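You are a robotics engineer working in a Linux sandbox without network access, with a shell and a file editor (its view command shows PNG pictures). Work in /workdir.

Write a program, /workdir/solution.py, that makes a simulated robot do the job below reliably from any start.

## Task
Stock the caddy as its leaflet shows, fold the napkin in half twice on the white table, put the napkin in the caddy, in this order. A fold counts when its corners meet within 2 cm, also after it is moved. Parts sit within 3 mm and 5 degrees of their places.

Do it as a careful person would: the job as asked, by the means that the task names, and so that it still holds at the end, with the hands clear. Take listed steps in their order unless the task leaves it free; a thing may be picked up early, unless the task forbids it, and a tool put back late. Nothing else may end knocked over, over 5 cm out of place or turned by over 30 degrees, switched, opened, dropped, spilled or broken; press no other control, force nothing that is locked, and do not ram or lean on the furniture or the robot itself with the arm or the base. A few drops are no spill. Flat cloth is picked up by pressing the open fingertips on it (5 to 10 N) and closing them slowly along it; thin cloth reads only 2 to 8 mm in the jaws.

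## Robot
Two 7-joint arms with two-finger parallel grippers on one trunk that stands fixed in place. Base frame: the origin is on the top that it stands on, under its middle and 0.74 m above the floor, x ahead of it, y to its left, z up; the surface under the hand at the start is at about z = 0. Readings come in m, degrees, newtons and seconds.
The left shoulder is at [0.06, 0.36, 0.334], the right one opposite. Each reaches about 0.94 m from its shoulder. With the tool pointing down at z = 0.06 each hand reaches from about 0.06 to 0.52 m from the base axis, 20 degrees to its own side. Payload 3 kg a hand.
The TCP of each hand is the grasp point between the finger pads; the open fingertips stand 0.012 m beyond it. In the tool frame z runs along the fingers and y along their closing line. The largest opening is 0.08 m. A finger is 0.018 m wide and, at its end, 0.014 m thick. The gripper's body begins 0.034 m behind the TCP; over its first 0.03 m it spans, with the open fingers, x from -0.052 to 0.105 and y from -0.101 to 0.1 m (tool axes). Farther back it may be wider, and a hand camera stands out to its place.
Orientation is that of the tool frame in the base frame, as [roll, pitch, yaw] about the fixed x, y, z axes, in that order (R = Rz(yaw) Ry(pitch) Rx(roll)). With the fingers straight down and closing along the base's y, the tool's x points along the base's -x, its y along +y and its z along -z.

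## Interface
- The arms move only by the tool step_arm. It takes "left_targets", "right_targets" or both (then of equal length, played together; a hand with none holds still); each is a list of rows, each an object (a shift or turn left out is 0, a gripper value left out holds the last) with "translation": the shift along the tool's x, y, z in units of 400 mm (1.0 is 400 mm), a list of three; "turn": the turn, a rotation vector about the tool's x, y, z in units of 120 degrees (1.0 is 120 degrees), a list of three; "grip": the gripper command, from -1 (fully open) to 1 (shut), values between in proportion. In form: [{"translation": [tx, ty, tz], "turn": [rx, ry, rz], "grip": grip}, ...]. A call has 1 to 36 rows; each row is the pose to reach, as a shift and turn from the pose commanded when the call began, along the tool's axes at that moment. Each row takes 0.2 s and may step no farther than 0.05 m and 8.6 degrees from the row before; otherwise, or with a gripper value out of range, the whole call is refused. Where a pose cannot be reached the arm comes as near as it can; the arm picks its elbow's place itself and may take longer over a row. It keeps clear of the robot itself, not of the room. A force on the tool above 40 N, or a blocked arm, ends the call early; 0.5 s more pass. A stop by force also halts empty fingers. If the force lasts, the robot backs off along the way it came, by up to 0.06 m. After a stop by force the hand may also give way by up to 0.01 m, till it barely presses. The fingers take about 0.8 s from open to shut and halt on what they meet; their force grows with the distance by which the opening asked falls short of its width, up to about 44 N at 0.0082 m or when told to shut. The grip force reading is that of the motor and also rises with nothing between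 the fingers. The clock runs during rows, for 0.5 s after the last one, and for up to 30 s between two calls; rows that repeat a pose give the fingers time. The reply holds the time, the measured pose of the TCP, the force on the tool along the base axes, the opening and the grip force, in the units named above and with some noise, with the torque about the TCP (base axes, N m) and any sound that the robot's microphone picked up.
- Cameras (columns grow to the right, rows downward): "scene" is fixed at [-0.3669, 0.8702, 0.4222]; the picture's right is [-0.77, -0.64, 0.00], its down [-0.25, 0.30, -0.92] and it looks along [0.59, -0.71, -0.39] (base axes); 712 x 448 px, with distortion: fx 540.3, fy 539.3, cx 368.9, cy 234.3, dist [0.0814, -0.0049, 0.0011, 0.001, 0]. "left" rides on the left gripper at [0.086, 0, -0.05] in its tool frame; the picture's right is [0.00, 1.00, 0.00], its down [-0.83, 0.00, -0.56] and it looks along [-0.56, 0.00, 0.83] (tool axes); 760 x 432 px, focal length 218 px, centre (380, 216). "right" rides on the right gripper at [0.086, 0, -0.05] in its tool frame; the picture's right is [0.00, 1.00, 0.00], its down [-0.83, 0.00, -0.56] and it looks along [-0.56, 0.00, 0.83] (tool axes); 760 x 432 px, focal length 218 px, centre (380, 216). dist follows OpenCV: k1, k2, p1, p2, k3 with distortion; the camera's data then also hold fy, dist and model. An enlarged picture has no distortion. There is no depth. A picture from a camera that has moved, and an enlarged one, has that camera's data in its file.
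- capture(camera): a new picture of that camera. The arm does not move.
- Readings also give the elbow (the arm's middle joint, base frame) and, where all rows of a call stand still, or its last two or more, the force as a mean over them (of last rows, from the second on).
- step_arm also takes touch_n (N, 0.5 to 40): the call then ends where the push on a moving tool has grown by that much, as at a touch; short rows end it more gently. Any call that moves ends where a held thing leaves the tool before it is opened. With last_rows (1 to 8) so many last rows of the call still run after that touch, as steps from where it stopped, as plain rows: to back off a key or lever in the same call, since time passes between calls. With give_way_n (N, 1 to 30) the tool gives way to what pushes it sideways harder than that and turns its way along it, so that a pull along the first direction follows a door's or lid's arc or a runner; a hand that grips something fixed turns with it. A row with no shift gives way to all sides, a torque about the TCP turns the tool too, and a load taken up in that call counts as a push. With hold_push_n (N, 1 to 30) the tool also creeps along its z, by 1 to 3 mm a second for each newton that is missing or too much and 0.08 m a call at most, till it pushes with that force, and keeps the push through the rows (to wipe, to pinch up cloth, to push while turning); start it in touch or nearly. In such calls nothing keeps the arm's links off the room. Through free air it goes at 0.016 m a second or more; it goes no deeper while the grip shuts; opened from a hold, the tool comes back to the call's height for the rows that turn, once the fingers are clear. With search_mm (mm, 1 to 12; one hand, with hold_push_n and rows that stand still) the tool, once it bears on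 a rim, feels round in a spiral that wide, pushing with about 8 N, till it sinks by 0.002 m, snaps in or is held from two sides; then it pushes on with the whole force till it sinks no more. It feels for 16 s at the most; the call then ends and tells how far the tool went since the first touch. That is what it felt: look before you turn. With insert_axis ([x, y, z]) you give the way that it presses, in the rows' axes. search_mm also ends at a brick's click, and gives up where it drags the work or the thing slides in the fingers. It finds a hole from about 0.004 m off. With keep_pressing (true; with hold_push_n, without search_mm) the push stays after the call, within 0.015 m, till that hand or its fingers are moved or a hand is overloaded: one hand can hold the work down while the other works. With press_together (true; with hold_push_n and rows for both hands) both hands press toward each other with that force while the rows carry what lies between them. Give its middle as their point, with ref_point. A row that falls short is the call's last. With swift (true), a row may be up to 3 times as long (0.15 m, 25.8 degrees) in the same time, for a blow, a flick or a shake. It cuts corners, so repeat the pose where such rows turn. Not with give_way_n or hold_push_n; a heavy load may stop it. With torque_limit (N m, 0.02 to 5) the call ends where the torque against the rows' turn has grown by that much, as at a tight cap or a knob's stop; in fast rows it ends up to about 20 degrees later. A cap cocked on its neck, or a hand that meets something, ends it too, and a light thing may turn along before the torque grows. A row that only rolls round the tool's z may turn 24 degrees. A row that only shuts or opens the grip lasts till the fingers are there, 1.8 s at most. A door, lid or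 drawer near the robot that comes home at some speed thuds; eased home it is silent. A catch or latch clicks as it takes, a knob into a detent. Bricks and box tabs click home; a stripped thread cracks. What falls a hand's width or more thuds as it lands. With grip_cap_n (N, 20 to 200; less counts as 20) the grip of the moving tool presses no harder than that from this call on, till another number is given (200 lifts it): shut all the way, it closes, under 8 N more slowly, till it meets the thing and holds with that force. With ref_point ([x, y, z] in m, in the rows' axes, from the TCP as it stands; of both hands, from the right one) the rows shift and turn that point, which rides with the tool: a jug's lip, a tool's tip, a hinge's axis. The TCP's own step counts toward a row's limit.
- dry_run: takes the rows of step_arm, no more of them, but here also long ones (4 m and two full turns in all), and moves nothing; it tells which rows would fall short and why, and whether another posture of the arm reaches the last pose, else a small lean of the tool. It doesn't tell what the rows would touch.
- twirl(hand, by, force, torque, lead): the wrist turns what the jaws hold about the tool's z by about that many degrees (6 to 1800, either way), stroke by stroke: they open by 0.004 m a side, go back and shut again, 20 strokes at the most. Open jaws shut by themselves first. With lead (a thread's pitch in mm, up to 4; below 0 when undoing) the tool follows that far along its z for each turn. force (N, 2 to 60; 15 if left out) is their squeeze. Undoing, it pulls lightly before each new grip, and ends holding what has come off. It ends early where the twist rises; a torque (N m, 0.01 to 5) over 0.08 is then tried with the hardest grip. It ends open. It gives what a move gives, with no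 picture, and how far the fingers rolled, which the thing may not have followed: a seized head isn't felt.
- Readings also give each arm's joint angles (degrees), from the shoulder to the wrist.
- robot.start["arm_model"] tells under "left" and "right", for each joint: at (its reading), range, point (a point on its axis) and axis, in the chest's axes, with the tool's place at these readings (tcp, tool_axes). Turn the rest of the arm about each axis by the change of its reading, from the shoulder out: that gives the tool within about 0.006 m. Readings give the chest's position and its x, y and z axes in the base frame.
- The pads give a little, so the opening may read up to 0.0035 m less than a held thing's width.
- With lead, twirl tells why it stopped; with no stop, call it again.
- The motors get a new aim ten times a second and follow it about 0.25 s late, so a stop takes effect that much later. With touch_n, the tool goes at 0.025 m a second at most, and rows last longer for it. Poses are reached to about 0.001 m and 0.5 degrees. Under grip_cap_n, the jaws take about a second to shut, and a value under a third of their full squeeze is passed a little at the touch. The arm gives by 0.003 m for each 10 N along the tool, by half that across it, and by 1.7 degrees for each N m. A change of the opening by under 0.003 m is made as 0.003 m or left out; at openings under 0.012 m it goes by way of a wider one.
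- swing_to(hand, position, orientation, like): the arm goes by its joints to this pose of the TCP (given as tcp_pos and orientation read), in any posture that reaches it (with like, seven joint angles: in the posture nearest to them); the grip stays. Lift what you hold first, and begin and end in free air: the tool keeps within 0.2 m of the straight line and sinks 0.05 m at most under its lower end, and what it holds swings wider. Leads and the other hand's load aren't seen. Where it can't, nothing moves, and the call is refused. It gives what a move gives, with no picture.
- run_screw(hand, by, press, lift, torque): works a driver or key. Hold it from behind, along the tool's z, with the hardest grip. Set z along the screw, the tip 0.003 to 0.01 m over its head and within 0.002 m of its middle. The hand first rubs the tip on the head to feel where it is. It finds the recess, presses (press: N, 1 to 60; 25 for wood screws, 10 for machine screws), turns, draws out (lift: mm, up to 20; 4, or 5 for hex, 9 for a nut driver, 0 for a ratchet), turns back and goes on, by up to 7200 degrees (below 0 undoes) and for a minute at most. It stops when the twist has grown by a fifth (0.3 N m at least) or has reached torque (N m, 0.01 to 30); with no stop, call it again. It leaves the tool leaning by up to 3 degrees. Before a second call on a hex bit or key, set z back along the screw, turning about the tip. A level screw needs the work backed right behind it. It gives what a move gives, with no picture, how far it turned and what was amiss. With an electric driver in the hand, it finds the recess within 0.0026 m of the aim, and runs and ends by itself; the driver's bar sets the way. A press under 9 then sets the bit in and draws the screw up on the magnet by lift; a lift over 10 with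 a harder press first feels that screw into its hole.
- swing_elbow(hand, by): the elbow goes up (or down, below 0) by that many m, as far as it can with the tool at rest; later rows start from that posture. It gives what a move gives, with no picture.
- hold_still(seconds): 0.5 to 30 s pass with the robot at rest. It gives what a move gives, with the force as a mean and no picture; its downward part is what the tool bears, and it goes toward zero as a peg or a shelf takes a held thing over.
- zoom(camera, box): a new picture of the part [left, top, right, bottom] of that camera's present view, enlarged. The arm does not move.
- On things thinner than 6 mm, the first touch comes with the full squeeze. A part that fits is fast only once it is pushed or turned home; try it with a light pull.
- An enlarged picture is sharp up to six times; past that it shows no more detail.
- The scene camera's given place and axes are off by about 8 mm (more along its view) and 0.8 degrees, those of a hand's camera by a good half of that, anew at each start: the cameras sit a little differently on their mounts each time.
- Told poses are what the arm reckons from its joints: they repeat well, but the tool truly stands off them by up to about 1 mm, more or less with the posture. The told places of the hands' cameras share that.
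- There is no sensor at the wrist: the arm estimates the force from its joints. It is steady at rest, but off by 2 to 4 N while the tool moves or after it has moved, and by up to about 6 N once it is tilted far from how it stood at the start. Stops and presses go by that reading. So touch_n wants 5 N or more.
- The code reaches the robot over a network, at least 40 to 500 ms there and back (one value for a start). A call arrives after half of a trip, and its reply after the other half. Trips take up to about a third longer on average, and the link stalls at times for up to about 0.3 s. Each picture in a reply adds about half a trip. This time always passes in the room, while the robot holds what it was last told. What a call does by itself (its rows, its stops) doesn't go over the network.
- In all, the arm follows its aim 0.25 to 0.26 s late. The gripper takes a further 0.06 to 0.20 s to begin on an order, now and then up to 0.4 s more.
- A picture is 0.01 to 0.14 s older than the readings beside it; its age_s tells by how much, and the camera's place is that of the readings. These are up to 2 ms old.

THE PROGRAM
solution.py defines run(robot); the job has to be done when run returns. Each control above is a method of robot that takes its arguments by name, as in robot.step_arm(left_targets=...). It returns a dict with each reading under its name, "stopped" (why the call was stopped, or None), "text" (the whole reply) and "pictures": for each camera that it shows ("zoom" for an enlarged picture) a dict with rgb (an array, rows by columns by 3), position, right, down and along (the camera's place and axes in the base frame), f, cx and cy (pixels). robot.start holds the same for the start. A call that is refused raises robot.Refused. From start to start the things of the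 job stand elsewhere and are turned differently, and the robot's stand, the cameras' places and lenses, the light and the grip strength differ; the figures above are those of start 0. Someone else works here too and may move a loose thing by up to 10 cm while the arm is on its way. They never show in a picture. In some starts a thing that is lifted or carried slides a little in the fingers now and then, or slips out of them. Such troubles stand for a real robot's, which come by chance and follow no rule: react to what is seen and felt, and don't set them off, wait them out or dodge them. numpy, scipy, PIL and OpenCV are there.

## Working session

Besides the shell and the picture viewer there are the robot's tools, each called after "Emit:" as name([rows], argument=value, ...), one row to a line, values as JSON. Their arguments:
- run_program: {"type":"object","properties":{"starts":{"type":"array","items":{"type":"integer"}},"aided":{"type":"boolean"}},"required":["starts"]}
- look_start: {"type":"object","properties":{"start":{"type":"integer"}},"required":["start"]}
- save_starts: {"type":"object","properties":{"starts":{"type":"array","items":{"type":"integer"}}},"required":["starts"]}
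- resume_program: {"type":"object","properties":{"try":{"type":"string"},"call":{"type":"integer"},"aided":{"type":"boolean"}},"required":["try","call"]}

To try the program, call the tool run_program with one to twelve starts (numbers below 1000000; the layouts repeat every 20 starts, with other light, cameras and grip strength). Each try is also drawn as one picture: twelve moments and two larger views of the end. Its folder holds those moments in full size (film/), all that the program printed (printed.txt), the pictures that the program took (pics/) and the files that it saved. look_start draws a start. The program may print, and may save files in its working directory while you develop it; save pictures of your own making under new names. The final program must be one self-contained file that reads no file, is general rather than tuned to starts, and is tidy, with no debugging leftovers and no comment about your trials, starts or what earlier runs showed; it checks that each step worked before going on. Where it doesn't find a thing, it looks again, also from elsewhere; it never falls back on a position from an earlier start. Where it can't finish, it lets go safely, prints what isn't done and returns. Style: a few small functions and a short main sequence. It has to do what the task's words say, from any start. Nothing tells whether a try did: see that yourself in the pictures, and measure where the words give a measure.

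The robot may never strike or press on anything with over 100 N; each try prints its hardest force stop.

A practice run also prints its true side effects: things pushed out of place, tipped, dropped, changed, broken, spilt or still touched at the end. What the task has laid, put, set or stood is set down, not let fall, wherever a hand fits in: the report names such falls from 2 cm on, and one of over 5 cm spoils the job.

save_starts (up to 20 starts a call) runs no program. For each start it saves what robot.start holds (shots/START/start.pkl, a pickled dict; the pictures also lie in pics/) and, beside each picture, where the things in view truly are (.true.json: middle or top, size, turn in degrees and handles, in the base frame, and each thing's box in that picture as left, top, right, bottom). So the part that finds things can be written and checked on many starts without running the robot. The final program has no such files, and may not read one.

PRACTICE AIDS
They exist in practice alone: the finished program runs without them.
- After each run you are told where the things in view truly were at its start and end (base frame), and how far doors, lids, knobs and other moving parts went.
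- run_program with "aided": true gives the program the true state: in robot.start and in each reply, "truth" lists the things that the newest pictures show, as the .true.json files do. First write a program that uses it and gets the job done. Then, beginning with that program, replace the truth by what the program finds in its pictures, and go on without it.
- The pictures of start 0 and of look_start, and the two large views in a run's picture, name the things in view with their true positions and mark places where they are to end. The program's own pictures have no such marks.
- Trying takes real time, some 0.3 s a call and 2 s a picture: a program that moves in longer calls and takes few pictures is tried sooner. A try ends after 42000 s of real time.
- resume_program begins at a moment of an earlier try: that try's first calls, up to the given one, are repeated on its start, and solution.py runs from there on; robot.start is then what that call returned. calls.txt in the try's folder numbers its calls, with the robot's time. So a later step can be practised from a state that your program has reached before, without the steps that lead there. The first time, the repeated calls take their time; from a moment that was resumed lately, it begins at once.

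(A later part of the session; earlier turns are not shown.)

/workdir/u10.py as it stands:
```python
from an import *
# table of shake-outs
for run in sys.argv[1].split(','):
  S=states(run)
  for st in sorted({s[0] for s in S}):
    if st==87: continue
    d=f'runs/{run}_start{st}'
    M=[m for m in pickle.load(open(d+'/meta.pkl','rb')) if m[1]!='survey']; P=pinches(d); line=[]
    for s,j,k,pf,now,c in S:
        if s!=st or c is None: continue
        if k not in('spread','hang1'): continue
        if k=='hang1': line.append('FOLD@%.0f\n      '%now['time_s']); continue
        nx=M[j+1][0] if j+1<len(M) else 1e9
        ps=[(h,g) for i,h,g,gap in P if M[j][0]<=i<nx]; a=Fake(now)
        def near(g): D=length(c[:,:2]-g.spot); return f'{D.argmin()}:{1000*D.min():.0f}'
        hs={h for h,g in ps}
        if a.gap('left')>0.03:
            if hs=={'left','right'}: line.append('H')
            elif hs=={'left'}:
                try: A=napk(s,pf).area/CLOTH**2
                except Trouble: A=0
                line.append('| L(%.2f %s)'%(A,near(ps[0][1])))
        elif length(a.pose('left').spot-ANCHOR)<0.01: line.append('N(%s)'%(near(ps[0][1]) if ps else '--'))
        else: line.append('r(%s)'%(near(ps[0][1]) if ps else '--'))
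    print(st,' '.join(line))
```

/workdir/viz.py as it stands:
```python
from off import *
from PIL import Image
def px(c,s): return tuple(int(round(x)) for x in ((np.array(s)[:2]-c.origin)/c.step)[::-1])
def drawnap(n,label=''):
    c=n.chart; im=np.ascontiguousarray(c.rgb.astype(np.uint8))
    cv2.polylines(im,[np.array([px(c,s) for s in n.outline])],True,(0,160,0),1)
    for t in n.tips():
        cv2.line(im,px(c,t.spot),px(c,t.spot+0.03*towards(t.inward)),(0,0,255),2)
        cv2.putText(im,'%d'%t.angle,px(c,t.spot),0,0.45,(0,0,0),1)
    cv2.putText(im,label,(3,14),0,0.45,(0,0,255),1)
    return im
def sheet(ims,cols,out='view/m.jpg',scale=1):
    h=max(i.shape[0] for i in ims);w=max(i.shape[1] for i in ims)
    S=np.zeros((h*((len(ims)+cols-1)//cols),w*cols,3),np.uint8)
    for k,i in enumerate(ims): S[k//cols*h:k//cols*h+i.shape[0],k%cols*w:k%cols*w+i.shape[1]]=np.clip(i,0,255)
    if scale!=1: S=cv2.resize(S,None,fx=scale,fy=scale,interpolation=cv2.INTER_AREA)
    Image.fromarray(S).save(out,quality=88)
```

Emit:
run_program(starts=[90,91,92,93,94,95,96,97,98,99,100,101], aided=true)

```text
start 90: the program ran to its end; ended at 1401 s after 627 calls; force stops 0; side effects: tc napkin is still touched; picture: runs/112_start90/film.png
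truly, at the start (base frame, m): white salt shaker middle [0.402, -0.447, 0.04], turned 90.0 degrees; black pepper shaker middle [0.402, -0.52, 0.04], turned 90.0 degrees; hot sauce bottle middle [0.402, -0.593, 0.064], turned -90.0 degrees; honey pot middle [0.328, -0.56, 0.031], turned 90.0 degrees; honey pot lid middle [0.328, -0.48, 0.021], turned 90.0 degrees; steel shaker cap middle [0.254, -0.447, 0.014], turned 90.0 degrees; steel shaker cap middle [0.254, -0.52, 0.014], turned 90.0 degrees; black sauce cap middle [0.254, -0.593, 0.015], turned 90.0 degrees; napkin middle [0.411, -0.239, 0.024], its own corners [[0.364, -0.354, 0.004], [0.411, -0.261, 0.001], [0.502, -0.132, 0.001], [0.342, -0.228, 0.006]], 22% lying open; white table top [0.365, -0.085, 0.0], turned -90.0 degrees; caddy top [0.328, -0.52, 0.006], turned -90.0 degrees; wooden table caddy middle [0.357, -0.52, 0.011], turned -90.0 degrees; leaflet middle [0.64, 0.301, 0.133], turned -91.0 degrees
truly, at the end (base frame, m): white salt shaker middle [0.477, -0.432, 0.04], turned 91.0 degrees; black pepper shaker middle [0.478, -0.49, 0.04], turned 89.0 degrees; hot sauce bottle middle [0.478, -0.548, 0.064], turned -90.0 degrees; honey pot middle [0.478, -0.606, 0.031], turned 90.0 degrees; honey pot lid middle [0.479, -0.607, 0.065], turned 90.0 degrees; steel shaker cap middle [0.477, -0.432, 0.072], turned 90.0 degrees; steel shaker cap middle [0.478, -0.49, 0.072], turned 88.0 degrees; black sauce cap middle [0.478, -0.548, 0.115], turned 90.0 degrees; napkin middle [0.44, -0.075, 0.232], its own corners [[0.554, -0.209, 0.34], [0.367, 0.047, 0.319], [0.346, 0.08, 0.11], [0.524, -0.192, 0.064]], 12% lying open; white table top [0.365, -0.085, 0.0], turned -90.0 degrees; caddy top [0.329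, -0.52, 0.006], turned -90.0 degrees

start 91: the program ran to its end; ended at 838 s after 460 calls; force stops 0; side effects: none; picture: runs/112_start91/film.png
truly, at the start (base frame, m): white salt shaker middle [0.402, -0.447, 0.04], turned 90.0 degrees; black pepper shaker middle [0.402, -0.52, 0.04], turned 90.0 degrees; hot sauce bottle middle [0.402, -0.593, 0.064], turned -90.0 degrees; honey pot middle [0.328, -0.56, 0.031], turned 90.0 degrees; honey pot lid middle [0.328, -0.48, 0.021], turned 90.0 degrees; steel shaker cap middle [0.254, -0.447, 0.014], turned 90.0 degrees; steel shaker cap middle [0.254, -0.52, 0.014], turned 90.0 degrees; black sauce cap middle [0.254, -0.593, 0.015], turned 90.0 degrees; napkin middle [0.411, -0.239, 0.024], its own corners [[0.364, -0.354, 0.004], [0.411, -0.261, 0.001], [0.502, -0.132, 0.001], [0.342, -0.228, 0.006]], 22% lying open; white table top [0.365, -0.085, 0.0], turned -90.0 degrees; caddy top [0.328, -0.52, 0.006], turned -90.0 degrees; wooden table caddy middle [0.357, -0.52, 0.011], turned -90.0 degrees; leaflet middle [0.65, 0.236, 0.133], turned -101.0 degrees
truly, at the end (base frame, m): white salt shaker middle [0.478, -0.432, 0.04], turned 91.0 degrees; black pepper shaker middle [0.478, -0.491, 0.04], turned 91.0 degrees; hot sauce bottle middle [0.478, -0.548, 0.064], turned -86.0 degrees; honey pot middle [0.479, -0.606, 0.031], turned 90.0 degrees; honey pot lid middle [0.479, -0.607, 0.065], turned 91.0 degrees; steel shaker cap middle [0.478, -0.432, 0.072], turned 90.0 degrees; steel shaker cap middle [0.478, -0.491, 0.072], turned 90.0 degrees; black sauce cap middle [0.478, -0.548, 0.115], turned 90.0 degrees; napkin middle [0.315, -0.527, 0.011], its own corners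 [[0.391, -0.433, 0.007], [0.307, -0.537, 0.037], [0.383, -0.435, 0.014], [0.39, -0.436, 0.008]], 26% lying open; white table top [0.365, -0.085, 0.0], turned -90.0 degrees; caddy top [0.329, -0.52, 0.006], turned -90.0 degrees; wooden table caddy middle [0.358, -0.52, 0.011], turned -90.0 degrees; blue shorts middle [0.334, 0.352, 0.04], its own corners (two of the hem, then the upper outer ends) [[0.391, 0.168, 0.034], [0.407, 0.186, 0.042], [0.487, 0.3, 0.033], [0.487, 0.289, 0.042]], the middle of its top edge [0.495, 0.48, 0.048], 33% lying open; folded beige shorts middle [0.346, 0.325, 0.024], turned -89.0 degrees; folded grey shorts middle [0.338, 0.322, 0.008], turned -91.0 degrees; leaflet middle [0.65, 0.236, 0.133], turned -101.0 degrees

start 92: the program ran to its end; ended at 569 s after 303 calls; force stops 0; side effects: none; picture: runs/112_start92/film.png
truly, at the start (base frame, m): white salt shaker middle [0.402, -0.447, 0.04], turned 90.0 degrees; black pepper shaker middle [0.402, -0.52, 0.04], turned 90.0 degrees; hot sauce bottle middle [0.402, -0.593, 0.064], turned -90.0 degrees; honey pot middle [0.328, -0.56, 0.031], turned 90.0 degrees; honey pot lid middle [0.328, -0.48, 0.021], turned 90.0 degrees; steel shaker cap middle [0.254, -0.447, 0.014], turned 90.0 degrees; steel shaker cap middle [0.254, -0.52, 0.014], turned 90.0 degrees; black sauce cap middle [0.254, -0.593, 0.015], turned 90.0 degrees; napkin middle [0.411, -0.239, 0.024], its own corners [[0.364, -0.354, 0.004], [0.411, -0.261, 0.001], [0.502, -0.132, 0.001], [0.342, -0.228, 0.006]], 22% lying open; white table top [0.365, -0.085, 0.0], turned -90.0 degrees; caddy top [0.328, -0.52, 0.006], turned -90.0 degrees; wooden table caddy middle [0.357, -0.52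, 0.011], turned -90.0 degrees; leaflet middle [0.625, 0.179, 0.133], turned -93.0 degrees
truly, at the end (base frame, m): white salt shaker middle [0.478, -0.432, 0.04], turned 91.0 degrees; black pepper shaker middle [0.478, -0.49, 0.04], turned 90.0 degrees; hot sauce bottle middle [0.478, -0.549, 0.064], turned -90.0 degrees; honey pot middle [0.479, -0.606, 0.031], turned 91.0 degrees; honey pot lid middle [0.48, -0.606, 0.065], turned 90.0 degrees; steel shaker cap middle [0.478, -0.432, 0.072], turned 90.0 degrees; steel shaker cap middle [0.478, -0.49, 0.072], turned 90.0 degrees; black sauce cap middle [0.478, -0.549, 0.115], turned 90.0 degrees; napkin middle [0.316, -0.522, 0.009], its own corners [[0.382, -0.44, 0.014], [0.383, -0.432, 0.012], [0.383, -0.432, 0.007], [0.385, -0.434, 0.007]], 26% lying open; white table top [0.365, -0.085, 0.0], turned -90.0 degrees; caddy top [0.329, -0.52, 0.006], turned -90.0 degrees; wooden table caddy middle [0.358, -0.52, 0.011], turned -90.0 degrees; blue shorts middle [0.334, 0.352, 0.04], its own corners (two of the hem, then the upper outer ends) [[0.391, 0.168, 0.034], [0.407, 0.186, 0.042], [0.487, 0.3, 0.033], [0.487, 0.289, 0.042]], the middle of its top edge [0.495, 0.48, 0.048], 33% lying open; folded beige shorts middle [0.346, 0.325, 0.024], turned -89.0 degrees; folded grey shorts middle [0.338, 0.322, 0.008], turned -91.0 degrees; leaflet middle [0.625, 0.179, 0.133], turned -93.0 degrees

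start 93: the program ran to its end; ended at 680 s after 303 calls; force stops 0; side effects: none; picture: runs/112_start93/film.png
truly, at the start (base frame, m): white salt shaker middle [0.402, -0.447, 0.04], turned 90.0 degrees; black pepper shaker middle [0.402, -0.52, 0.04], turned 90.0 degrees; hot sauce bottle middle [0.402, -0.593, 0.064], turned -90.0 degrees; honey pot middle [0.328, -0.56, 0.031], turned 90.0 degrees; honey pot lid middle [0.328, -0.48, 0.021], turned 90.0 degrees; steel shaker cap middle [0.254, -0.447, 0.014], turned 90.0 degrees; steel shaker cap middle [0.254, -0.52, 0.014], turned 90.0 degrees; black sauce cap middle [0.254, -0.593, 0.015], turned 90.0 degrees; napkin middle [0.411, -0.239, 0.024], its own corners [[0.363, -0.354, 0.004], [0.411, -0.261, 0.001], [0.502, -0.132, 0.001], [0.342, -0.228, 0.006]], 22% lying open; white table top [0.365, -0.085, 0.0], turned -90.0 degrees; caddy top [0.328, -0.52, 0.006], turned -90.0 degrees; wooden table caddy middle [0.357, -0.52, 0.011], turned -90.0 degrees; leaflet middle [0.671, 0.191, 0.133], turned -86.0 degrees
truly, at the end (base frame, m): white salt shaker middle [0.478, -0.432, 0.04], turned 90.0 degrees; black pepper shaker middle [0.478, -0.491, 0.04], turned 90.0 degrees; hot sauce bottle middle [0.477, -0.548, 0.064], turned -90.0 degrees; honey pot middle [0.479, -0.607, 0.031], turned 90.0 degrees; honey pot lid middle [0.479, -0.607, 0.065], turned 91.0 degrees; steel shaker cap middle [0.478, -0.432, 0.072], turned 90.0 degrees; steel shaker cap middle [0.478, -0.491, 0.072], turned 88.0 degrees; black sauce cap middle [0.477, -0.548, 0.115], turned 89.0 degrees; napkin middle [0.316, -0.524, 0.01], its own corners [[0.382, -0.44, 0.015], [0.377, -0.433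, 0.009], [0.386, -0.431, 0.009], [0.386, -0.437, 0.007]], 26% lying open; white table top [0.365, -0.085, 0.0], turned -90.0 degrees; caddy top [0.329, -0.52, 0.006], turned -90.0 degrees; wooden table caddy middle [0.358, -0.52, 0.011], turned -90.0 degrees; blue shorts middle [0.334, 0.352, 0.04], its own corners (two of the hem, then the upper outer ends) [[0.391, 0.168, 0.034], [0.407, 0.186, 0.042], [0.487, 0.3, 0.033], [0.487, 0.289, 0.042]], the middle of its top edge [0.495, 0.479, 0.048], 33% lying open; folded beige shorts middle [0.346, 0.325, 0.024], turned -89.0 degrees; folded grey shorts middle [0.338, 0.322, 0.008], turned -91.0 degrees; leaflet middle [0.671, 0.191, 0.133], turned -86.0 degrees

start 94: the program ran to its end; ended at 637 s after 351 calls; force stops 0; side effects: none; picture: runs/112_start94/film.png
truly, at the start (base frame, m): white salt shaker middle [0.402, -0.447, 0.04], turned 90.0 degrees; black pepper shaker middle [0.402, -0.52, 0.04], turned 90.0 degrees; hot sauce bottle middle [0.402, -0.593, 0.064], turned -90.0 degrees; honey pot middle [0.328, -0.56, 0.031], turned 90.0 degrees; honey pot lid middle [0.328, -0.48, 0.021], turned 90.0 degrees; steel shaker cap middle [0.254, -0.447, 0.014], turned 90.0 degrees; steel shaker cap middle [0.254, -0.52, 0.014], turned 90.0 degrees; black sauce cap middle [0.254, -0.593, 0.015], turned 90.0 degrees; napkin middle [0.411, -0.239, 0.024], its own corners [[0.364, -0.354, 0.004], [0.411, -0.261, 0.001], [0.502, -0.132, 0.001], [0.342, -0.228, 0.006]], 22% lying open; white table top [0.365, -0.085, 0.0], turned -90.0 degrees; caddy top [0.328, -0.52, 0.006], turned -90.0 degrees; wooden table caddy middle [0.357, -0.52, 0.011], turned -90.0 degrees; leaflet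 middle [0.643, 0.239, 0.133], turned -94.0 degrees
truly, at the end (base frame, m): white salt shaker middle [0.478, -0.432, 0.04], turned 90.0 degrees; black pepper shaker middle [0.478, -0.489, 0.04], turned 90.0 degrees; hot sauce bottle middle [0.478, -0.549, 0.064], turned -90.0 degrees; honey pot middle [0.477, -0.606, 0.031], turned 89.0 degrees; honey pot lid middle [0.477, -0.606, 0.065], turned 90.0 degrees; steel shaker cap middle [0.478, -0.432, 0.072], turned 90.0 degrees; steel shaker cap middle [0.478, -0.489, 0.072], turned 90.0 degrees; black sauce cap middle [0.478, -0.549, 0.115], turned 89.0 degrees; napkin middle [0.326, -0.544, 0.011], its own corners [[0.402, -0.46, 0.008], [0.399, -0.462, 0.009], [0.4, -0.467, 0.025], [0.399, -0.464, 0.007]], 23% lying open; white table top [0.365, -0.085, 0.0], turned -90.0 degrees; caddy top [0.328, -0.519, 0.006], turned -90.0 degrees; wooden table caddy middle [0.357, -0.519, 0.011], turned -90.0 degrees; blue shorts middle [0.334, 0.352, 0.04], its own corners (two of the hem, then the upper outer ends) [[0.391, 0.168, 0.034], [0.407, 0.186, 0.042], [0.487, 0.3, 0.033], [0.487, 0.289, 0.042]], the middle of its top edge [0.495, 0.48, 0.048], 33% lying open; folded beige shorts middle [0.346, 0.325, 0.024], turned -89.0 degrees; folded grey shorts middle [0.338, 0.322, 0.008], turned -91.0 degrees; leaflet middle [0.643, 0.239, 0.133], turned -94.0 degrees

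start 95: the program ran to its end; ended at 950 s after 478 calls; force stops 0; side effects: none; picture: runs/112_start95/film.png
truly, at the start (base frame, m): white salt shaker middle [0.402, -0.447, 0.04], turned 90.0 degrees; black pepper shaker middle [0.402, -0.52, 0.04], turned 90.0 degrees; hot sauce bottle middle [0.402, -0.593, 0.064], turned -90.0 degrees; honey pot middle [0.328, -0.56, 0.031], turned 90.0 degrees; honey pot lid middle [0.328, -0.48, 0.021], turned 90.0 degrees; steel shaker cap middle [0.254, -0.447, 0.014], turned 90.0 degrees; steel shaker cap middle [0.254, -0.52, 0.014], turned 90.0 degrees; black sauce cap middle [0.254, -0.593, 0.015], turned 90.0 degrees; napkin middle [0.411, -0.239, 0.024], its own corners [[0.364, -0.354, 0.004], [0.411, -0.261, 0.001], [0.502, -0.132, 0.001], [0.342, -0.228, 0.006]], 22% lying open; white table top [0.365, -0.085, 0.0], turned -90.0 degrees; caddy top [0.328, -0.52, 0.006], turned -90.0 degrees; wooden table caddy middle [0.357, -0.52, 0.011], turned -90.0 degrees; leaflet middle [0.673, 0.241, 0.133], turned -88.0 degrees
truly, at the end (base frame, m): white salt shaker middle [0.478, -0.433, 0.04], turned 90.0 degrees; black pepper shaker middle [0.478, -0.492, 0.04], turned 90.0 degrees; hot sauce bottle middle [0.478, -0.549, 0.064], turned -88.0 degrees; honey pot middle [0.479, -0.607, 0.031], turned 91.0 degrees; honey pot lid middle [0.479, -0.607, 0.065], turned 90.0 degrees; steel shaker cap middle [0.478, -0.433, 0.072], turned 90.0 degrees; steel shaker cap middle [0.478, -0.491, 0.073], turned 86.0 degrees; black sauce cap middle [0.478, -0.549, 0.115], turned 91.0 degrees; napkin middle [0.312, -0.513, 0.009], its own corners [[0.373, -0.424, 0.011], [0.372, -0.424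, 0.022], [0.371, -0.432, 0.02], [0.376, -0.421, 0.013]], 26% lying open; white table top [0.365, -0.085, 0.0], turned -90.0 degrees; caddy top [0.329, -0.52, 0.006], turned -90.0 degrees; wooden table caddy middle [0.358, -0.52, 0.011], turned -90.0 degrees; blue shorts middle [0.334, 0.352, 0.04], its own corners (two of the hem, then the upper outer ends) [[0.391, 0.168, 0.034], [0.407, 0.186, 0.042], [0.487, 0.3, 0.033], [0.487, 0.289, 0.042]], the middle of its top edge [0.495, 0.48, 0.048], 33% lying open; folded beige shorts middle [0.346, 0.325, 0.024], turned -89.0 degrees; folded grey shorts middle [0.338, 0.322, 0.008], turned -91.0 degrees; leaflet middle [0.673, 0.241, 0.133], turned -88.0 degrees

start 96: the program ran to its end; ended at 875 s after 457 calls; force stops 0; side effects: none; picture: runs/112_start96/film.png
truly, at the start (base frame, m): white salt shaker middle [0.402, -0.447, 0.04], turned 90.0 degrees; black pepper shaker middle [0.402, -0.52, 0.04], turned 90.0 degrees; hot sauce bottle middle [0.402, -0.593, 0.064], turned -90.0 degrees; honey pot middle [0.328, -0.56, 0.031], turned 90.0 degrees; honey pot lid middle [0.328, -0.48, 0.021], turned 90.0 degrees; steel shaker cap middle [0.254, -0.447, 0.014], turned 90.0 degrees; steel shaker cap middle [0.254, -0.52, 0.014], turned 90.0 degrees; black sauce cap middle [0.254, -0.593, 0.015], turned 90.0 degrees; napkin middle [0.411, -0.239, 0.024], its own corners [[0.364, -0.354, 0.004], [0.411, -0.261, 0.001], [0.502, -0.132, 0.001], [0.342, -0.228, 0.006]], 22% lying open; white table top [0.365, -0.085, 0.0], turned -90.0 degrees; caddy top [0.328, -0.52, 0.006], turned -90.0 degrees; wooden table caddy middle [0.357, -0.52, 0.011], turned -90.0 degrees; leaflet middle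 [0.643, 0.296, 0.133], turned -94.0 degrees
truly, at the end (base frame, m): white salt shaker middle [0.477, -0.434, 0.04], turned 90.0 degrees; black pepper shaker middle [0.478, -0.491, 0.04], turned 91.0 degrees; hot sauce bottle middle [0.477, -0.548, 0.064], turned -90.0 degrees; honey pot middle [0.478, -0.606, 0.031], turned 90.0 degrees; honey pot lid middle [0.479, -0.606, 0.065], turned 90.0 degrees; steel shaker cap middle [0.477, -0.434, 0.072], turned 90.0 degrees; steel shaker cap middle [0.478, -0.491, 0.072], turned 90.0 degrees; black sauce cap middle [0.477, -0.548, 0.115], turned 90.0 degrees; napkin middle [0.312, -0.515, 0.009], its own corners [[0.378, -0.42, 0.011], [0.373, -0.426, 0.019], [0.373, -0.434, 0.021], [0.378, -0.422, 0.008]], 26% lying open; white table top [0.365, -0.085, 0.0], turned -90.0 degrees; caddy top [0.328, -0.52, 0.006], turned -90.0 degrees; wooden table caddy middle [0.357, -0.52, 0.011], turned -90.0 degrees; blue shorts middle [0.334, 0.352, 0.04], its own corners (two of the hem, then the upper outer ends) [[0.391, 0.168, 0.034], [0.407, 0.186, 0.042], [0.487, 0.3, 0.033], [0.487, 0.289, 0.042]], the middle of its top edge [0.495, 0.48, 0.048], 33% lying open; folded beige shorts middle [0.346, 0.325, 0.024], turned -89.0 degrees; folded grey shorts middle [0.338, 0.322, 0.008], turned -91.0 degrees; leaflet middle [0.643, 0.296, 0.133], turned -94.0 degrees

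start 97: the program ran to its end; ended at 1400 s after 640 calls; force stops 0; side effects: tc napkin is still touched; picture: runs/112_start97/film.png
truly, at the start (base frame, m): white salt shaker middle [0.402, -0.447, 0.04], turned 90.0 degrees; black pepper shaker middle [0.402, -0.52, 0.04], turned 90.0 degrees; hot sauce bottle middle [0.402, -0.593, 0.064], turned -90.0 degrees; honey pot middle [0.328, -0.56, 0.031], turned 90.0 degrees; honey pot lid middle [0.328, -0.48, 0.021], turned 90.0 degrees; steel shaker cap middle [0.254, -0.447, 0.014], turned 90.0 degrees; steel shaker cap middle [0.254, -0.52, 0.014], turned 90.0 degrees; black sauce cap middle [0.254, -0.593, 0.015], turned 90.0 degrees; napkin middle [0.411, -0.239, 0.024], its own corners [[0.364, -0.354, 0.004], [0.411, -0.261, 0.001], [0.502, -0.132, 0.001], [0.342, -0.228, 0.006]], 22% lying open; white table top [0.365, -0.085, 0.0], turned -90.0 degrees; caddy top [0.328, -0.52, 0.006], turned -90.0 degrees; wooden table caddy middle [0.357, -0.52, 0.011], turned -90.0 degrees; leaflet middle [0.675, 0.244, 0.133], turned -88.0 degrees
truly, at the end (base frame, m): white salt shaker middle [0.478, -0.432, 0.04], turned 91.0 degrees; black pepper shaker middle [0.478, -0.492, 0.04], turned 89.0 degrees; hot sauce bottle middle [0.478, -0.549, 0.064], turned -89.0 degrees; honey pot middle [0.479, -0.607, 0.031], turned 91.0 degrees; honey pot lid middle [0.48, -0.607, 0.065], turned 90.0 degrees; steel shaker cap middle [0.478, -0.432, 0.072], turned 90.0 degrees; steel shaker cap middle [0.478, -0.492, 0.072], turned 87.0 degrees; black sauce cap middle [0.478, -0.549, 0.115], turned 90.0 degrees; napkin middle [0.252, -0.129, 0.014], its own corners [[0.35, -0.122,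 0.001], [0.345, -0.3, 0.002], [0.328, -0.046, 0.001], [0.232, -0.005, 0.001]], 32% lying open; white table top [0.365, -0.085, 0.0], turned -90.0 degrees; caddy top [0.329, -0.52, 0.006], turned -90.0 degrees; folded beige shorts middle [0.346, 0.325, 0.024], turned -89.0 degrees; folded grey shorts middle [0.338, 0.322, 0.008], turned -91.0 degrees; blue shorts middle [0.334, 0.352, 0.04], its own corners (two of the hem, then the upper outer ends) [[0.391, 0.169, 0.034], [0.407, 0.186, 0.042], [0.487, 0.3, 0.033], [0.487, 0.289, 0.042]], the middle of its top edge [0.495, 0.48, 0.048], 33% lying open; wooden table caddy middle [0.358, -0.52, 0.011], turned -90.0 degrees

start 98: the program ran to its end; ended at 1401 s after 647 calls; force stops 0; side effects: none; picture: runs/112_start98/film.png
truly, at the start (base frame, m): white salt shaker middle [0.402, -0.447, 0.04], turned 90.0 degrees; black pepper shaker middle [0.402, -0.52, 0.04], turned 90.0 degrees; hot sauce bottle middle [0.402, -0.593, 0.064], turned -90.0 degrees; honey pot middle [0.328, -0.56, 0.031], turned 90.0 degrees; honey pot lid middle [0.328, -0.48, 0.021], turned 90.0 degrees; steel shaker cap middle [0.254, -0.447, 0.014], turned 90.0 degrees; steel shaker cap middle [0.254, -0.52, 0.014], turned 90.0 degrees; black sauce cap middle [0.254, -0.593, 0.015], turned 90.0 degrees; napkin middle [0.411, -0.239, 0.024], its own corners [[0.364, -0.354, 0.004], [0.411, -0.261, 0.001], [0.502, -0.132, 0.001], [0.342, -0.228, 0.006]], 22% lying open; white table top [0.365, -0.085, 0.0], turned -90.0 degrees; caddy top [0.328, -0.52, 0.006], turned -90.0 degrees; wooden table caddy middle [0.357, -0.52, 0.011], turned -90.0 degrees; leaflet middle [0.641, 0.237, 0.133], turned -93.0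 degrees
truly, at the end (base frame, m): white salt shaker middle [0.47, -0.445, 0.044], turned 101.0 degrees; black pepper shaker middle [0.478, -0.491, 0.04], turned 90.0 degrees; hot sauce bottle middle [0.478, -0.549, 0.064], turned -90.0 degrees; steel shaker cap middle [0.461, -0.46, 0.07], turned 104.0 degrees; steel shaker cap middle [0.478, -0.491, 0.072], turned 89.0 degrees; napkin middle [0.417, -0.167, 0.003], its own corners [[0.355, 0.006, 0.009], [0.35, -0.011, 0.001], [0.591, -0.237, 0.001], [0.585, -0.224, 0.001]], 50% lying open; white table top [0.365, -0.085, 0.0], turned -90.0 degrees; caddy top [0.328, -0.52, 0.006], turned -90.0 degrees; wooden table caddy middle [0.357, -0.52, 0.011], turned -90.0 degrees; blue shorts middle [0.334, 0.352, 0.04], its own corners (two of the hem, then the upper outer ends) [[0.391, 0.168, 0.034], [0.407, 0.186, 0.042], [0.487, 0.3, 0.033], [0.487, 0.289, 0.042]], the middle of its top edge [0.495, 0.48, 0.048], 33% lying open; folded beige shorts middle [0.346, 0.325, 0.024], turned -89.0 degrees; folded grey shorts middle [0.338, 0.322, 0.008], turned -91.0 degrees; leaflet middle [0.641, 0.237, 0.133], turned -93.0 degrees

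start 99: the program ran to its end; ended at 823 s after 392 calls; force stops 1, the hardest at 40 N; side effects: none; picture: runs/112_start99/film.png
truly, at the start (base frame, m): white salt shaker middle [0.402, -0.447, 0.04], turned 90.0 degrees; black pepper shaker middle [0.402, -0.52, 0.04], turned 90.0 degrees; hot sauce bottle middle [0.402, -0.593, 0.064], turned -90.0 degrees; honey pot middle [0.328, -0.56, 0.031], turned 90.0 degrees; honey pot lid middle [0.328, -0.48, 0.021], turned 90.0 degrees; steel shaker cap middle [0.254, -0.447, 0.014], turned 90.0 degrees; steel shaker cap middle [0.254, -0.52, 0.014], turned 90.0 degrees; black sauce cap middle [0.254, -0.593, 0.015], turned 90.0 degrees; napkin middle [0.411, -0.239, 0.024], its own corners [[0.364, -0.354, 0.004], [0.411, -0.261, 0.001], [0.502, -0.132, 0.001], [0.342, -0.228, 0.006]], 22% lying open; white table top [0.365, -0.085, 0.0], turned -90.0 degrees; caddy top [0.328, -0.52, 0.006], turned -90.0 degrees; wooden table caddy middle [0.357, -0.52, 0.011], turned -90.0 degrees; leaflet middle [0.654, 0.254, 0.133], turned -98.0 degrees
truly, at the end (base frame, m): white salt shaker middle [0.478, -0.433, 0.04], turned 90.0 degrees; black pepper shaker middle [0.479, -0.491, 0.04], turned 89.0 degrees; hot sauce bottle middle [0.478, -0.548, 0.064], turned -90.0 degrees; honey pot middle [0.478, -0.608, 0.031], turned 91.0 degrees; honey pot lid middle [0.479, -0.608, 0.065], turned 90.0 degrees; steel shaker cap middle [0.478, -0.433, 0.072], turned 90.0 degrees; steel shaker cap middle [0.479, -0.491, 0.072], turned 88.0 degrees; black sauce cap middle [0.478, -0.548, 0.115], turned 90.0 degrees; napkin middle [0.321, -0.524, 0.011], its own corners [[0.394, -0.44, 0.007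], [0.397, -0.442, 0.007], [0.396, -0.441, 0.017], [0.386, -0.466, 0.021]], 26% lying open; white table top [0.365, -0.085, 0.0], turned -90.0 degrees; caddy top [0.329, -0.52, 0.006], turned -90.0 degrees; wooden table caddy middle [0.358, -0.52, 0.011], turned -90.0 degrees; blue shorts middle [0.334, 0.352, 0.04], its own corners (two of the hem, then the upper outer ends) [[0.391, 0.168, 0.034], [0.407, 0.186, 0.042], [0.487, 0.3, 0.033], [0.487, 0.289, 0.042]], the middle of its top edge [0.495, 0.48, 0.048], 33% lying open; folded beige shorts middle [0.346, 0.325, 0.024], turned -89.0 degrees; folded grey shorts middle [0.338, 0.322, 0.008], turned -91.0 degrees; leaflet middle [0.654, 0.254, 0.133], turned -98.0 degrees

start 100: the program ran to its end; ended at 1402 s after 710 calls; force stops 0; side effects: none; picture: runs/112_start100/film.png
truly, at the start (base frame, m): white salt shaker middle [0.402, -0.447, 0.04], turned 90.0 degrees; black pepper shaker middle [0.402, -0.52, 0.04], turned 90.0 degrees; hot sauce bottle middle [0.402, -0.593, 0.064], turned -90.0 degrees; honey pot middle [0.328, -0.56, 0.031], turned 90.0 degrees; honey pot lid middle [0.328, -0.48, 0.021], turned 90.0 degrees; napkin middle [0.411, -0.239, 0.024], its own corners [[0.364, -0.354, 0.004], [0.411, -0.261, 0.001], [0.502, -0.132, 0.001], [0.342, -0.228, 0.006]], 22% lying open; white table top [0.365, -0.085, 0.0], turned -90.0 degrees; caddy top [0.328, -0.52, 0.006], turned -90.0 degrees; wooden table caddy middle [0.357, -0.52, 0.011], turned -90.0 degrees; leaflet middle [0.659, 0.196, 0.133], turned -97.0 degrees
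truly, at the end (base frame, m): white salt shaker middle [0.477, -0.433, 0.04], turned 90.0 degrees; black pepper shaker middle [0.478, -0.491, 0.04], turned 85.0 degrees; hot sauce bottle middle [0.478, -0.549, 0.064], turned -90.0 degrees; honey pot middle [0.477, -0.606, 0.031], turned 90.0 degrees; honey pot lid middle [0.478, -0.607, 0.065], turned 90.0 degrees; steel shaker cap middle [0.477, -0.433, 0.072], turned 90.0 degrees; steel shaker cap middle [0.478, -0.491, 0.072], turned 87.0 degrees; black sauce cap middle [0.478, -0.549, 0.115], turned 90.0 degrees; napkin middle [0.387, -0.138, 0.002], its own corners [[0.415, -0.336, 0.006], [0.236, -0.095, 0.015], [0.397, 0.093, 0.001], [0.615, -0.155, 0.005]], 88% lying open; white table top [0.365, -0.085, 0.0], turned -90.0 degrees; caddy top [0.328, -0.52, 0.006], turned -90.0 degrees; wooden table caddy middle [0.357, -0.52, 0.011], turned -90.0 degrees

start 101: the program ran to its end; ended at 610 s after 337 calls; force stops 0; side effects: none; picture: runs/112_start101/film.png
truly, at the start (base frame, m): white salt shaker middle [0.402, -0.447, 0.04], turned 90.0 degrees; black pepper shaker middle [0.402, -0.52, 0.04], turned 90.0 degrees; hot sauce bottle middle [0.402, -0.593, 0.064], turned -90.0 degrees; honey pot middle [0.328, -0.56, 0.031], turned 90.0 degrees; honey pot lid middle [0.328, -0.48, 0.021], turned 90.0 degrees; steel shaker cap middle [0.254, -0.447, 0.014], turned 90.0 degrees; steel shaker cap middle [0.254, -0.52, 0.014], turned 90.0 degrees; black sauce cap middle [0.254, -0.593, 0.015], turned 90.0 degrees; napkin middle [0.411, -0.239, 0.024], its own corners [[0.364, -0.354, 0.004], [0.411, -0.261, 0.001], [0.502, -0.132, 0.001], [0.342, -0.228, 0.006]],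 22% lying open; white table top [0.365, -0.085, 0.0], turned -90.0 degrees; caddy top [0.328, -0.52, 0.006], turned -90.0 degrees; wooden table caddy middle [0.357, -0.52, 0.011], turned -90.0 degrees
truly, at the end (base frame, m): white salt shaker middle [0.478, -0.433, 0.04], turned 90.0 degrees; black pepper shaker middle [0.478, -0.49, 0.04], turned 90.0 degrees; hot sauce bottle middle [0.478, -0.55, 0.064], turned -91.0 degrees; honey pot middle [0.476, -0.607, 0.031], turned 90.0 degrees; honey pot lid middle [0.476, -0.607, 0.065], turned 90.0 degrees; steel shaker cap middle [0.478, -0.433, 0.072], turned 90.0 degrees; steel shaker cap middle [0.478, -0.49, 0.072], turned 90.0 degrees; black sauce cap middle [0.478, -0.55, 0.115], turned 90.0 degrees; napkin middle [0.322, -0.53, 0.01], its own corners [[0.389, -0.439, 0.022], [0.38, -0.443, 0.007], [0.384, -0.442, 0.008], [0.385, -0.435, 0.009]], 26% lying open; white table top [0.365, -0.085, 0.0], turned -90.0 degrees; caddy top [0.328, -0.52, 0.006], turned -90.0 degrees; wooden table caddy middle [0.357, -0.52, 0.011], turned -90.0 degrees; blue shorts middle [0.334, 0.352, 0.04], its own corners (two of the hem, then the upper outer ends) [[0.391, 0.168, 0.034], [0.407, 0.186, 0.042], [0.487, 0.3, 0.033], [0.487, 0.289, 0.042]], the middle of its top edge [0.495, 0.48, 0.048], 33% lying open; folded beige shorts middle [0.346, 0.325, 0.024], turned -89.0 degrees; folded grey shorts middle [0.338, 0.322, 0.008], turned -91.0 degrees; leaflet middle [0.632, 0.268, 0.133], turned -95.0 degrees
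```

```bash
cd /workdir; for s in 90 91 92 93 94 95 96 97 98 99 100 101; do echo == $s; grep -E 'GAPS (fold|TRAY|pinch|in|gate)|TIME|TROUBLE|MOUNT' runs/112_start$s/printed.txt | grep -v 'cannot be handled' | cut -c1-120 | sed "s/'//g; s/MOUNT.*\]/MOUNT/"; done
```

```text
== 90
MOUNT 270.9
TROUBLE swing_to was refused: it found no way there; nothing moved
TROUBLE a move ended early: out of reach
TROUBLE the napkin is not between the fingers
TROUBLE the napkin would not lie open
== 91
TROUBLE the sauce bottle slid in the fingers
TROUBLE the sauce bottle slid in the fingers
MOUNT 354.4
   GAPS fold1 {03: 4, 12: 4}
   GAPS fold1 {03: 5, 12: 3}
   GAPS fold2 {02: 8, 03: 4, 23: 8}
   GAPS fold3 {02: 7, 03: 4, 23: 7}
TROUBLE the napkin is not between the fingers
   GAPS fold3 {02: 7, 03: 4, 23: 7}
TROUBLE the napkin is not between the fingers
   GAPS fold3 {02: 7, 03: 4, 23: 7}
   GAPS pinch {02: 4, 03: 4, 23: 5}
   GAPS gate {02: 7, 03: 3, 23: 7}
   GAPS in {02: 11, 03: 2, 23: 10}
   GAPS TRAY {02: 10, 03: 3, 23: 9}
TIME 837.3
== 92
MOUNT 248.9
   GAPS fold1 {01: 11, 23: 5}
   GAPS fold1 {01: 10, 23: 5}
   GAPS fold2 {01: 11, 02: 11, 03: 10, 12: 5, 13: 7, 23: 5}
   GAPS fold3 {01: 11, 02: 11, 03: 10, 12: 6, 13: 8, 23: 6}
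   GAPS pinch {01: 9, 02: 10, 03: 9, 12: 4, 13: 6, 23: 5}
   GAPS gate {01: 8, 02: 9, 03: 8, 12: 4, 13: 6, 23: 5}
   GAPS in {01: 8, 02: 9, 03: 8, 12: 6, 13: 7, 23: 2}
   GAPS TRAY {01: 8, 02: 10, 03: 9, 12: 5, 13: 5, 23: 2}
TIME 568.2
== 93
MOUNT 307.0
   GAPS fold1 {01: 12, 23: 10}
   GAPS fold1 {01: 10, 23: 11}
   GAPS fold2 {01: 12, 02: 13, 03: 11, 12: 2, 13: 9, 23: 10}
   GAPS fold3 {01: 12, 02: 13, 03: 11, 12: 2, 13: 9, 23: 10}
   GAPS pinch {01: 16, 02: 18, 03: 15, 12: 7, 13: 10, 23: 10}
   GAPS gate {01: 11, 02: 13, 03: 9, 12: 8, 13: 10, 23: 11}
   GAPS in {01: 9, 02: 10, 03: 8, 12: 10, 13: 10, 23: 6}
   GAPS TRAY {01: 10, 02: 11, 03: 9, 12: 9, 13: 10, 23: 6}
TIME 678.7
== 94
MOUNT 225.2
   GAPS fold1 {03: 9, 12: 25}
   GAPS fold1 {03: 8, 12: 26}
   GAPS fold2 {01: 4, 02: 17, 03: 8, 12: 15, 13: 12, 23: 19}
   GAPS fold3 {01: 3, 02: 17, 03: 9, 12: 15, 13: 12, 23: 19}
   GAPS pinch {01: 3, 02: 20, 03: 8, 12: 18, 13: 5, 23: 19}
   GAPS gate {01: 3, 02: 20, 03: 8, 12: 19, 13: 5, 23: 19}
   GAPS in {01: 3, 02: 17, 03: 4, 12: 15, 13: 2, 23: 17}
   GAPS TRAY {01: 3, 02: 18, 03: 5, 12: 16, 13: 2, 23: 18}
TIME 636.4
== 95
MOUNT 233.0
TROUBLE a move ended early: out of reach
TROUBLE a move ended early: out of reach
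   GAPS fold1 {03: 4, 12: 8}
   GAPS fold1 {03: 4, 12: 8}
   GAPS fold2 {01: 12, 02: 11, 03: 3, 12: 6, 13: 11, 23: 12}
   GAPS fold3 {01: 12, 02: 10, 03: 3, 12: 7, 13: 11, 23: 11}
   GAPS pinch {01: 13, 02: 11, 03: 3, 12: 6, 13: 12, 23: 12}
   GAPS gate {01: 12, 02: 10, 03: 4, 12: 7, 13: 12, 23: 13}
   GAPS in {01: 11, 02: 12, 03: 4, 12: 8, 13: 10, 23: 13}
   GAPS TRAY {01: 11, 02: 12, 03: 4, 12: 8, 13: 10, 23: 13}
TIME 949.4
== 96
MOUNT 231.9
   GAPS fold1 {03: 7, 12: 9}
   GAPS fold1 {03: 7, 12: 6}
   GAPS fold2 {01: 10, 02: 15, 03: 5, 12: 6, 13: 12, 23: 14}
   GAPS fold3 {01: 10, 02: 15, 03: 6, 12: 6, 13: 12, 23: 14}
   GAPS pinch {01: 12, 02: 17, 03: 6, 12: 6, 13: 12, 23: 16}
   GAPS gate {01: 12, 02: 19, 03: 6, 12: 8, 13: 12, 23: 17}
   GAPS in {01: 11, 02: 17, 03: 3, 12: 8, 13: 13, 23: 18}
   GAPS TRAY {01: 11, 02: 17, 03: 3, 12: 8, 13: 12, 23: 18}
TIME 874.6
== 97
MOUNT 277.8
   GAPS fold1 {01: 9, 23: 17}
   GAPS fold1 {01: 9, 23: 16}
   GAPS fold2 {01: 93, 02: 20, 03: 20, 12: 79, 13: 79, 23: 3}
TROUBLE the napkin does not lie straight
== 98
MOUNT 251.1
TROUBLE swing_to was refused: it found no way there; nothing moved
TROUBLE a move ended early: out of reach
TROUBLE a move ended early: out of reach
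TROUBLE a move ended early: out of reach
TROUBLE the napkin is not between the fingers
TROUBLE the napkin would not lie open
   GAPS fold1 {01: 20, 23: 15}
   GAPS fold1 {01: 19, 23: 14}
== 99
MOUNT 282.2
TROUBLE a move ended early: out of reach
   GAPS fold1 {01: 11, 23: 29}
   GAPS fold1 {01: 11, 23: 29}
   GAPS fold2 {01: 8, 02: 16, 03: 24, 12: 12, 13: 24, 23: 24}
   GAPS fold3 {01: 9, 02: 15, 03: 24, 12: 11, 13: 25, 23: 24}
   GAPS pinch {01: 7, 02: 11, 03: 26, 12: 10, 13: 26, 23: 27}
   GAPS gate {01: 8, 02: 9, 03: 26, 12: 9, 13: 26, 23: 27}
   GAPS in {01: 3, 02: 9, 03: 30, 12: 9, 13: 29, 23: 28}
   GAPS TRAY {01: 3, 02: 10, 03: 30, 12: 10, 13: 29, 23: 27}
TIME 822.8
== 100
TROUBLE a move ended early: stopped in row 5 (right hand): the held thing left the tool; the commanded pose is now the m
TROUBLE a move ended early: stopped in row 7 (right hand): the held thing left the tool; the commanded pose is now the m
TROUBLE the sauce bottle slid in the fingers
TROUBLE the sauce bottle slid in the fingers
TROUBLE the sauce bottle slid in the fingers
TROUBLE the sauce bottle slid in the fingers
MOUNT 586.6
TROUBLE a move ended early: out of reach
TROUBLE swing_to was refused: it found no way there; nothing moved
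TROUBLE the napkin would not lie open
== 101
MOUNT 229.8
   GAPS fold1 {03: 9, 12: 8}
   GAPS fold1 {03: 8, 12: 7}
   GAPS fold2 {01: 20, 02: 16, 03: 17, 12: 7, 13: 12, 23: 5}
   GAPS fold3 {01: 20, 02: 16, 03: 17, 12: 7, 13: 12, 23: 5}
   GAPS pinch {01: 21, 02: 16, 03: 17, 12: 8, 13: 15, 23: 7}
   GAPS gate {01: 20, 02: 15, 03: 16, 12: 8, 13: 14, 23: 6}
   GAPS in {01: 17, 02: 14, 03: 13, 12: 4, 13: 10, 23: 7}
   GAPS TRAY {01: 17, 02: 15, 03: 14, 12: 4, 13: 9, 23: 7}
TIME 609.7
```

```bash
cd /workdir && cat exp/mounts.py | cut -c1-200 | tail -5; grep -n MOUNT viz.py sq.py | cut -c1-200; python3 u10.py 112; python3 u13.py 112
```

```text
MOUNTS={0: [-0.0002, 0.00117, 0.01656, 0.00115, -0.00339, -0.00244], 1: [0.00098, -0.00397, -0.00179, 0.00277, -0.00521, -0.00148], 2: [-0.0021, -0.00162, -0.00543, 0.00172, 0.00071, -0.00011], 3: [0.

MOUNTS.update({12:[0.00065, -0.00185, 0.0048, 0.00883, -0.00079, 0.00068],13:[0.00184, 0.00114, -0.00088, -0.00113, 0.00024, -6e-05],14:[-0.00038, -0.00096, 0.00568, 0.00501, -0.00517, -0.00387],15:[-

MOUNTS.update({16: [0.002, 0.00328, 0.00037, 0.00631, 0.00571, 0.0031], 17: [-0.00061, 0.00172, 0.00851, 0.0011, -0.00082, -0.00085], 18: [-0.00618, 7e-05, -0.00112, 0.00728, -0.00304, -0.00252], 19: 
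sq.py:18:    return Napkin(Chart(View(loadpic(f),np.array(MOUNTS.get(int(d.split('start')[1]),[0]*6),float)),BENCH,0.3,0.002))
sq.py:32:        c=Chart(View(loadpic(f),np.array(MOUNTS.get(int(d.split('start')[1]),[0]*6),float)),mid,reach,0.002,step)
90 | L(0.22 2:45) r(1:37) N(3:33) | L(0.56 0:48) r(3:68) N(1:31) H H H | L(0.69 1:40) r(--) r(--) | L(0.33 2:83) r(0:59) r(1:12) N(0:37) | L(0.40 1:38) r(2:32) N(0:78) | L(0.56 2:36) r(0:120) r(0:22) N(1:66) | L(0.50 0:33) r(3:45) N(--) | L(0.36 2:39) | L(0.36 0:50) r(1:64) N(--) | L(0.60 2:41) r(--) r(--) | L(0.27 2:27) r(--) r(--) | L(0.17 0:11) r(--) r(--) | L(0.20 1:38) r(0:123) N(0:37)
91 | L(0.21 2:50) r(0:49) N(1:39) | L(0.44 0:64) r(1:34) N(--) H H H H H FOLD@658
      
92 | L(0.21 2:46) r(3:101) r(1:69) N(3:1) H H FOLD@419
      
93 | L(0.21 2:46) r(0:63) N(1:39) H H FOLD@486
      
94 | L(0.21 2:47) r(1:40) N(--) | L(0.36 0:41) r(2:26) N(1:56) H H H H FOLD@500
      
95 | L(0.21 2:46) r(3:8) N(--) | L(0.68 1:69) r(0:118) N(--) | L(0.44 0:36) r(2:116) r(2:13) N(1:40) | L(0.59 3:76) r(--) r(--) | L(0.26 3:31) r(--) r(--) | L(0.19 3:39) r(2:40) N(0:44) | L(0.54 0:38) r(2:60) N(1:36) H H FOLD@809
      
96 | L(0.21 2:46) r(1:29) r(3:55) N(1:34) H H H H | L(0.81 0:35) r(1:108) r(2:46) N(1:37) H H H H FOLD@721
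      
97 | L(0.21 2:45) r(1:67) r(3:73) N(1:31) | L(0.38 2:47) r(3:49) r(0:54) N(3:33) H H H H H FOLD@672
       | L(0.27 1:59) r(--) r(--) | L(0.15 3:101) r(--) r(--) | L(0.16 3:36) r(3:91) r(0:54) N(--) | L(0.32 0:39) r(2:76) N(1:34) | L(0.47 2:36) r(3:122) N(1:36) | L(0.89 0:73) r(1:135) r(--) | L(0.30 0:54) r(--) r(--) | L(0.20 3:73) r(1:84) r(1:45) N(--)
98 | L(0.21 2:47) r(1:115) N(1:45) H | L(0.76 1:39) r(3:73) N(2:51) H | L(0.68 0:60) r(--) r(--) | L(0.40 3:40) r(2:50) N(2:39) | L(0.71 1:40) r(--) r(--) | L(0.33 0:49) r(3:58) r(2:74) N(3:81) | L(0.48 3:49) r(3:34) r(0:53) N(--) | L(0.56 2:112) r(0:44) N(--) | L(0.29 1:40) r(2:50) N(2:39) | L(0.56 3:52) r(1:87) N(0:70) | L(0.47 1:38) r(2:16) N(2:50) H H H FOLD@1362
      
99 | L(0.22 2:46) r(1:33) N(3:41) | L(0.59 0:33) r(--) r(--) | L(0.30 2:94) r(--) r(--) | L(0.27 0:40) r(1:40) N(3:51) H H H FOLD@653
      
100 | L(0.21 2:48) r(1:31) r(1:62) N(3:51) | L(0.30 1:142) r(3:56) N(--) H H H H | L(0.66 0:66) r(1:103) N(1:37) | L(0.50 2:16) r(0:90) r(3:37) N(--) | L(0.58 3:12) r(--) r(--) | L(0.26 2:42) r(3:48) N(3:42) H H H H H
101 | L(0.21 2:46) r(1:115) r(3:29) N(3:44) H H H H FOLD@471
      
91 3 T-B(  5  -1)(  3   1) |fold (  4  -1)(-87 -100)(  4   6) z[1 1 8 5] max 140 |tray (  3   1)(-101 -83)(  1  -7) z[ 2  1 31  8] max 137
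92 2 T-B( -6   1)( -6  -8) |fold ( -6   1)( -5  -2)(  1   5) z[ 1  1 11  4] max 11 |tray ( -2   2)( -8  -1)(  0   0) z[1 1 8 6] max 11
93 2 T-B(-11  -3)(-10  -1) |fold (-11  -2)(-10   4)( -1  -1) z[ 2  1 10  3] max 13 |tray ( -6   0)( -9  -4)( -2  -9) z[3 1 9 3] max 12
94 0 T-B( -8  -3)(-16   4) |fold ( -8  -3)( -1   3)(  4   2) z[ 1  1 18  3] max 19 |tray ( -4  -3)( -7  -2)( -2  -3) z[ 2  1 19  3] max 18
95 0 T-B(  4  -1)( -4  -8) |fold (  1   4)( -1  -4)(  1   3) z[ 4  5 15 16] max 12 |tray (  3   3)( -8  -2)(  0  -1) z[ 5  7 14 16] max 14
96 0 T-B( -4  -1)( -5  -5) |fold ( -5  -1)(-11  -2)( -6   0) z[ 4  1 14 13] max 15 |tray ( -2   0)(-14  -5)( -6  -5) z[ 5  2 15 13] max 18
99 1 T-B(  8  -8)( 21 -20) |fold (  3  -8)(-16 -11)(  4   4) z[ 1  1 16 12] max 25 |tray (  2  -3)(-24 -11)(  1  -1) z[ 1  1 15 11] max 31
101 2 T-B( -5  -5)( -8   0) |fold ( -5  -5)( -1   6)(  6   1) z[ 2  1 17  2] max 20 |tray ( -1  -4)(  3   5)(  7   1) z[ 2  1 16  3] max 18
fold2 9 mean [[-2.6, -1.9], [-19.6, -18.9], [1.9, 3.6]]
  du 0 dv-2: 38.9/43.0/139.5 dv0: 38.8/43.1/139.5 dv2: 39.2/42.9/139.5 dv4: 39.6/42.7/139.5
  du 3 dv-2: 38.8/43.1/139.5 dv0: 38.8/43.1/139.5 dv2: 39.1/43.0/139.5 dv4: 39.7/42.7/139.5
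  du 5 dv-2: 39.4/42.8/139.5 dv0: 39.4/42.8/139.5 dv2: 39.7/42.6/139.5 dv4: 40.3/42.4/139.5
  du 7 dv-2: 40.0/42.5/139.5 dv0: 40.2/42.4/139.5 dv2: 40.6/42.2/139.5 dv4: 41.1/41.9/139.5
  du 9 dv-2: 41.0/41.9/139.5 dv0: 41.2/41.9/139.5 dv2: 41.5/41.7/139.5 dv4: 42.0/41.5/139.5
tray 8 mean [[-0.9, -0.5], [-21.0, -12.9], [-0.1, -3.1]]
  du 0 dv-2: 32.8/40.3/138.2 dv0: 32.3/40.0/137.0 dv2: 32.1/39.6/135.8 dv4: 32.0/39.2/134.6
  du 3 dv-2: 31.6/39.8/136.0 dv0: 31.0/39.6/134.7 dv2: 30.7/39.3/133.5 dv4: 30.8/38.8/132.3
  du 5 dv-2: 31.4/39.3/134.5 dv0: 31.0/39.0/133.3 dv2: 30.7/38.7/132.0 dv4: 30.6/38.3/130.8
  du 7 dv-2: 31.8/38.5/133.1 dv0: 31.4/38.3/131.8 dv2: 31.1/37.9/130.5 dv4: 31.0/37.5/129.3
  du 9 dv-2: 32.3/37.8/131.6 dv0: 31.9/37.5/130.3 dv2: 31.7/37.2/129.3 dv4: 31.8/37.2/129.3
```

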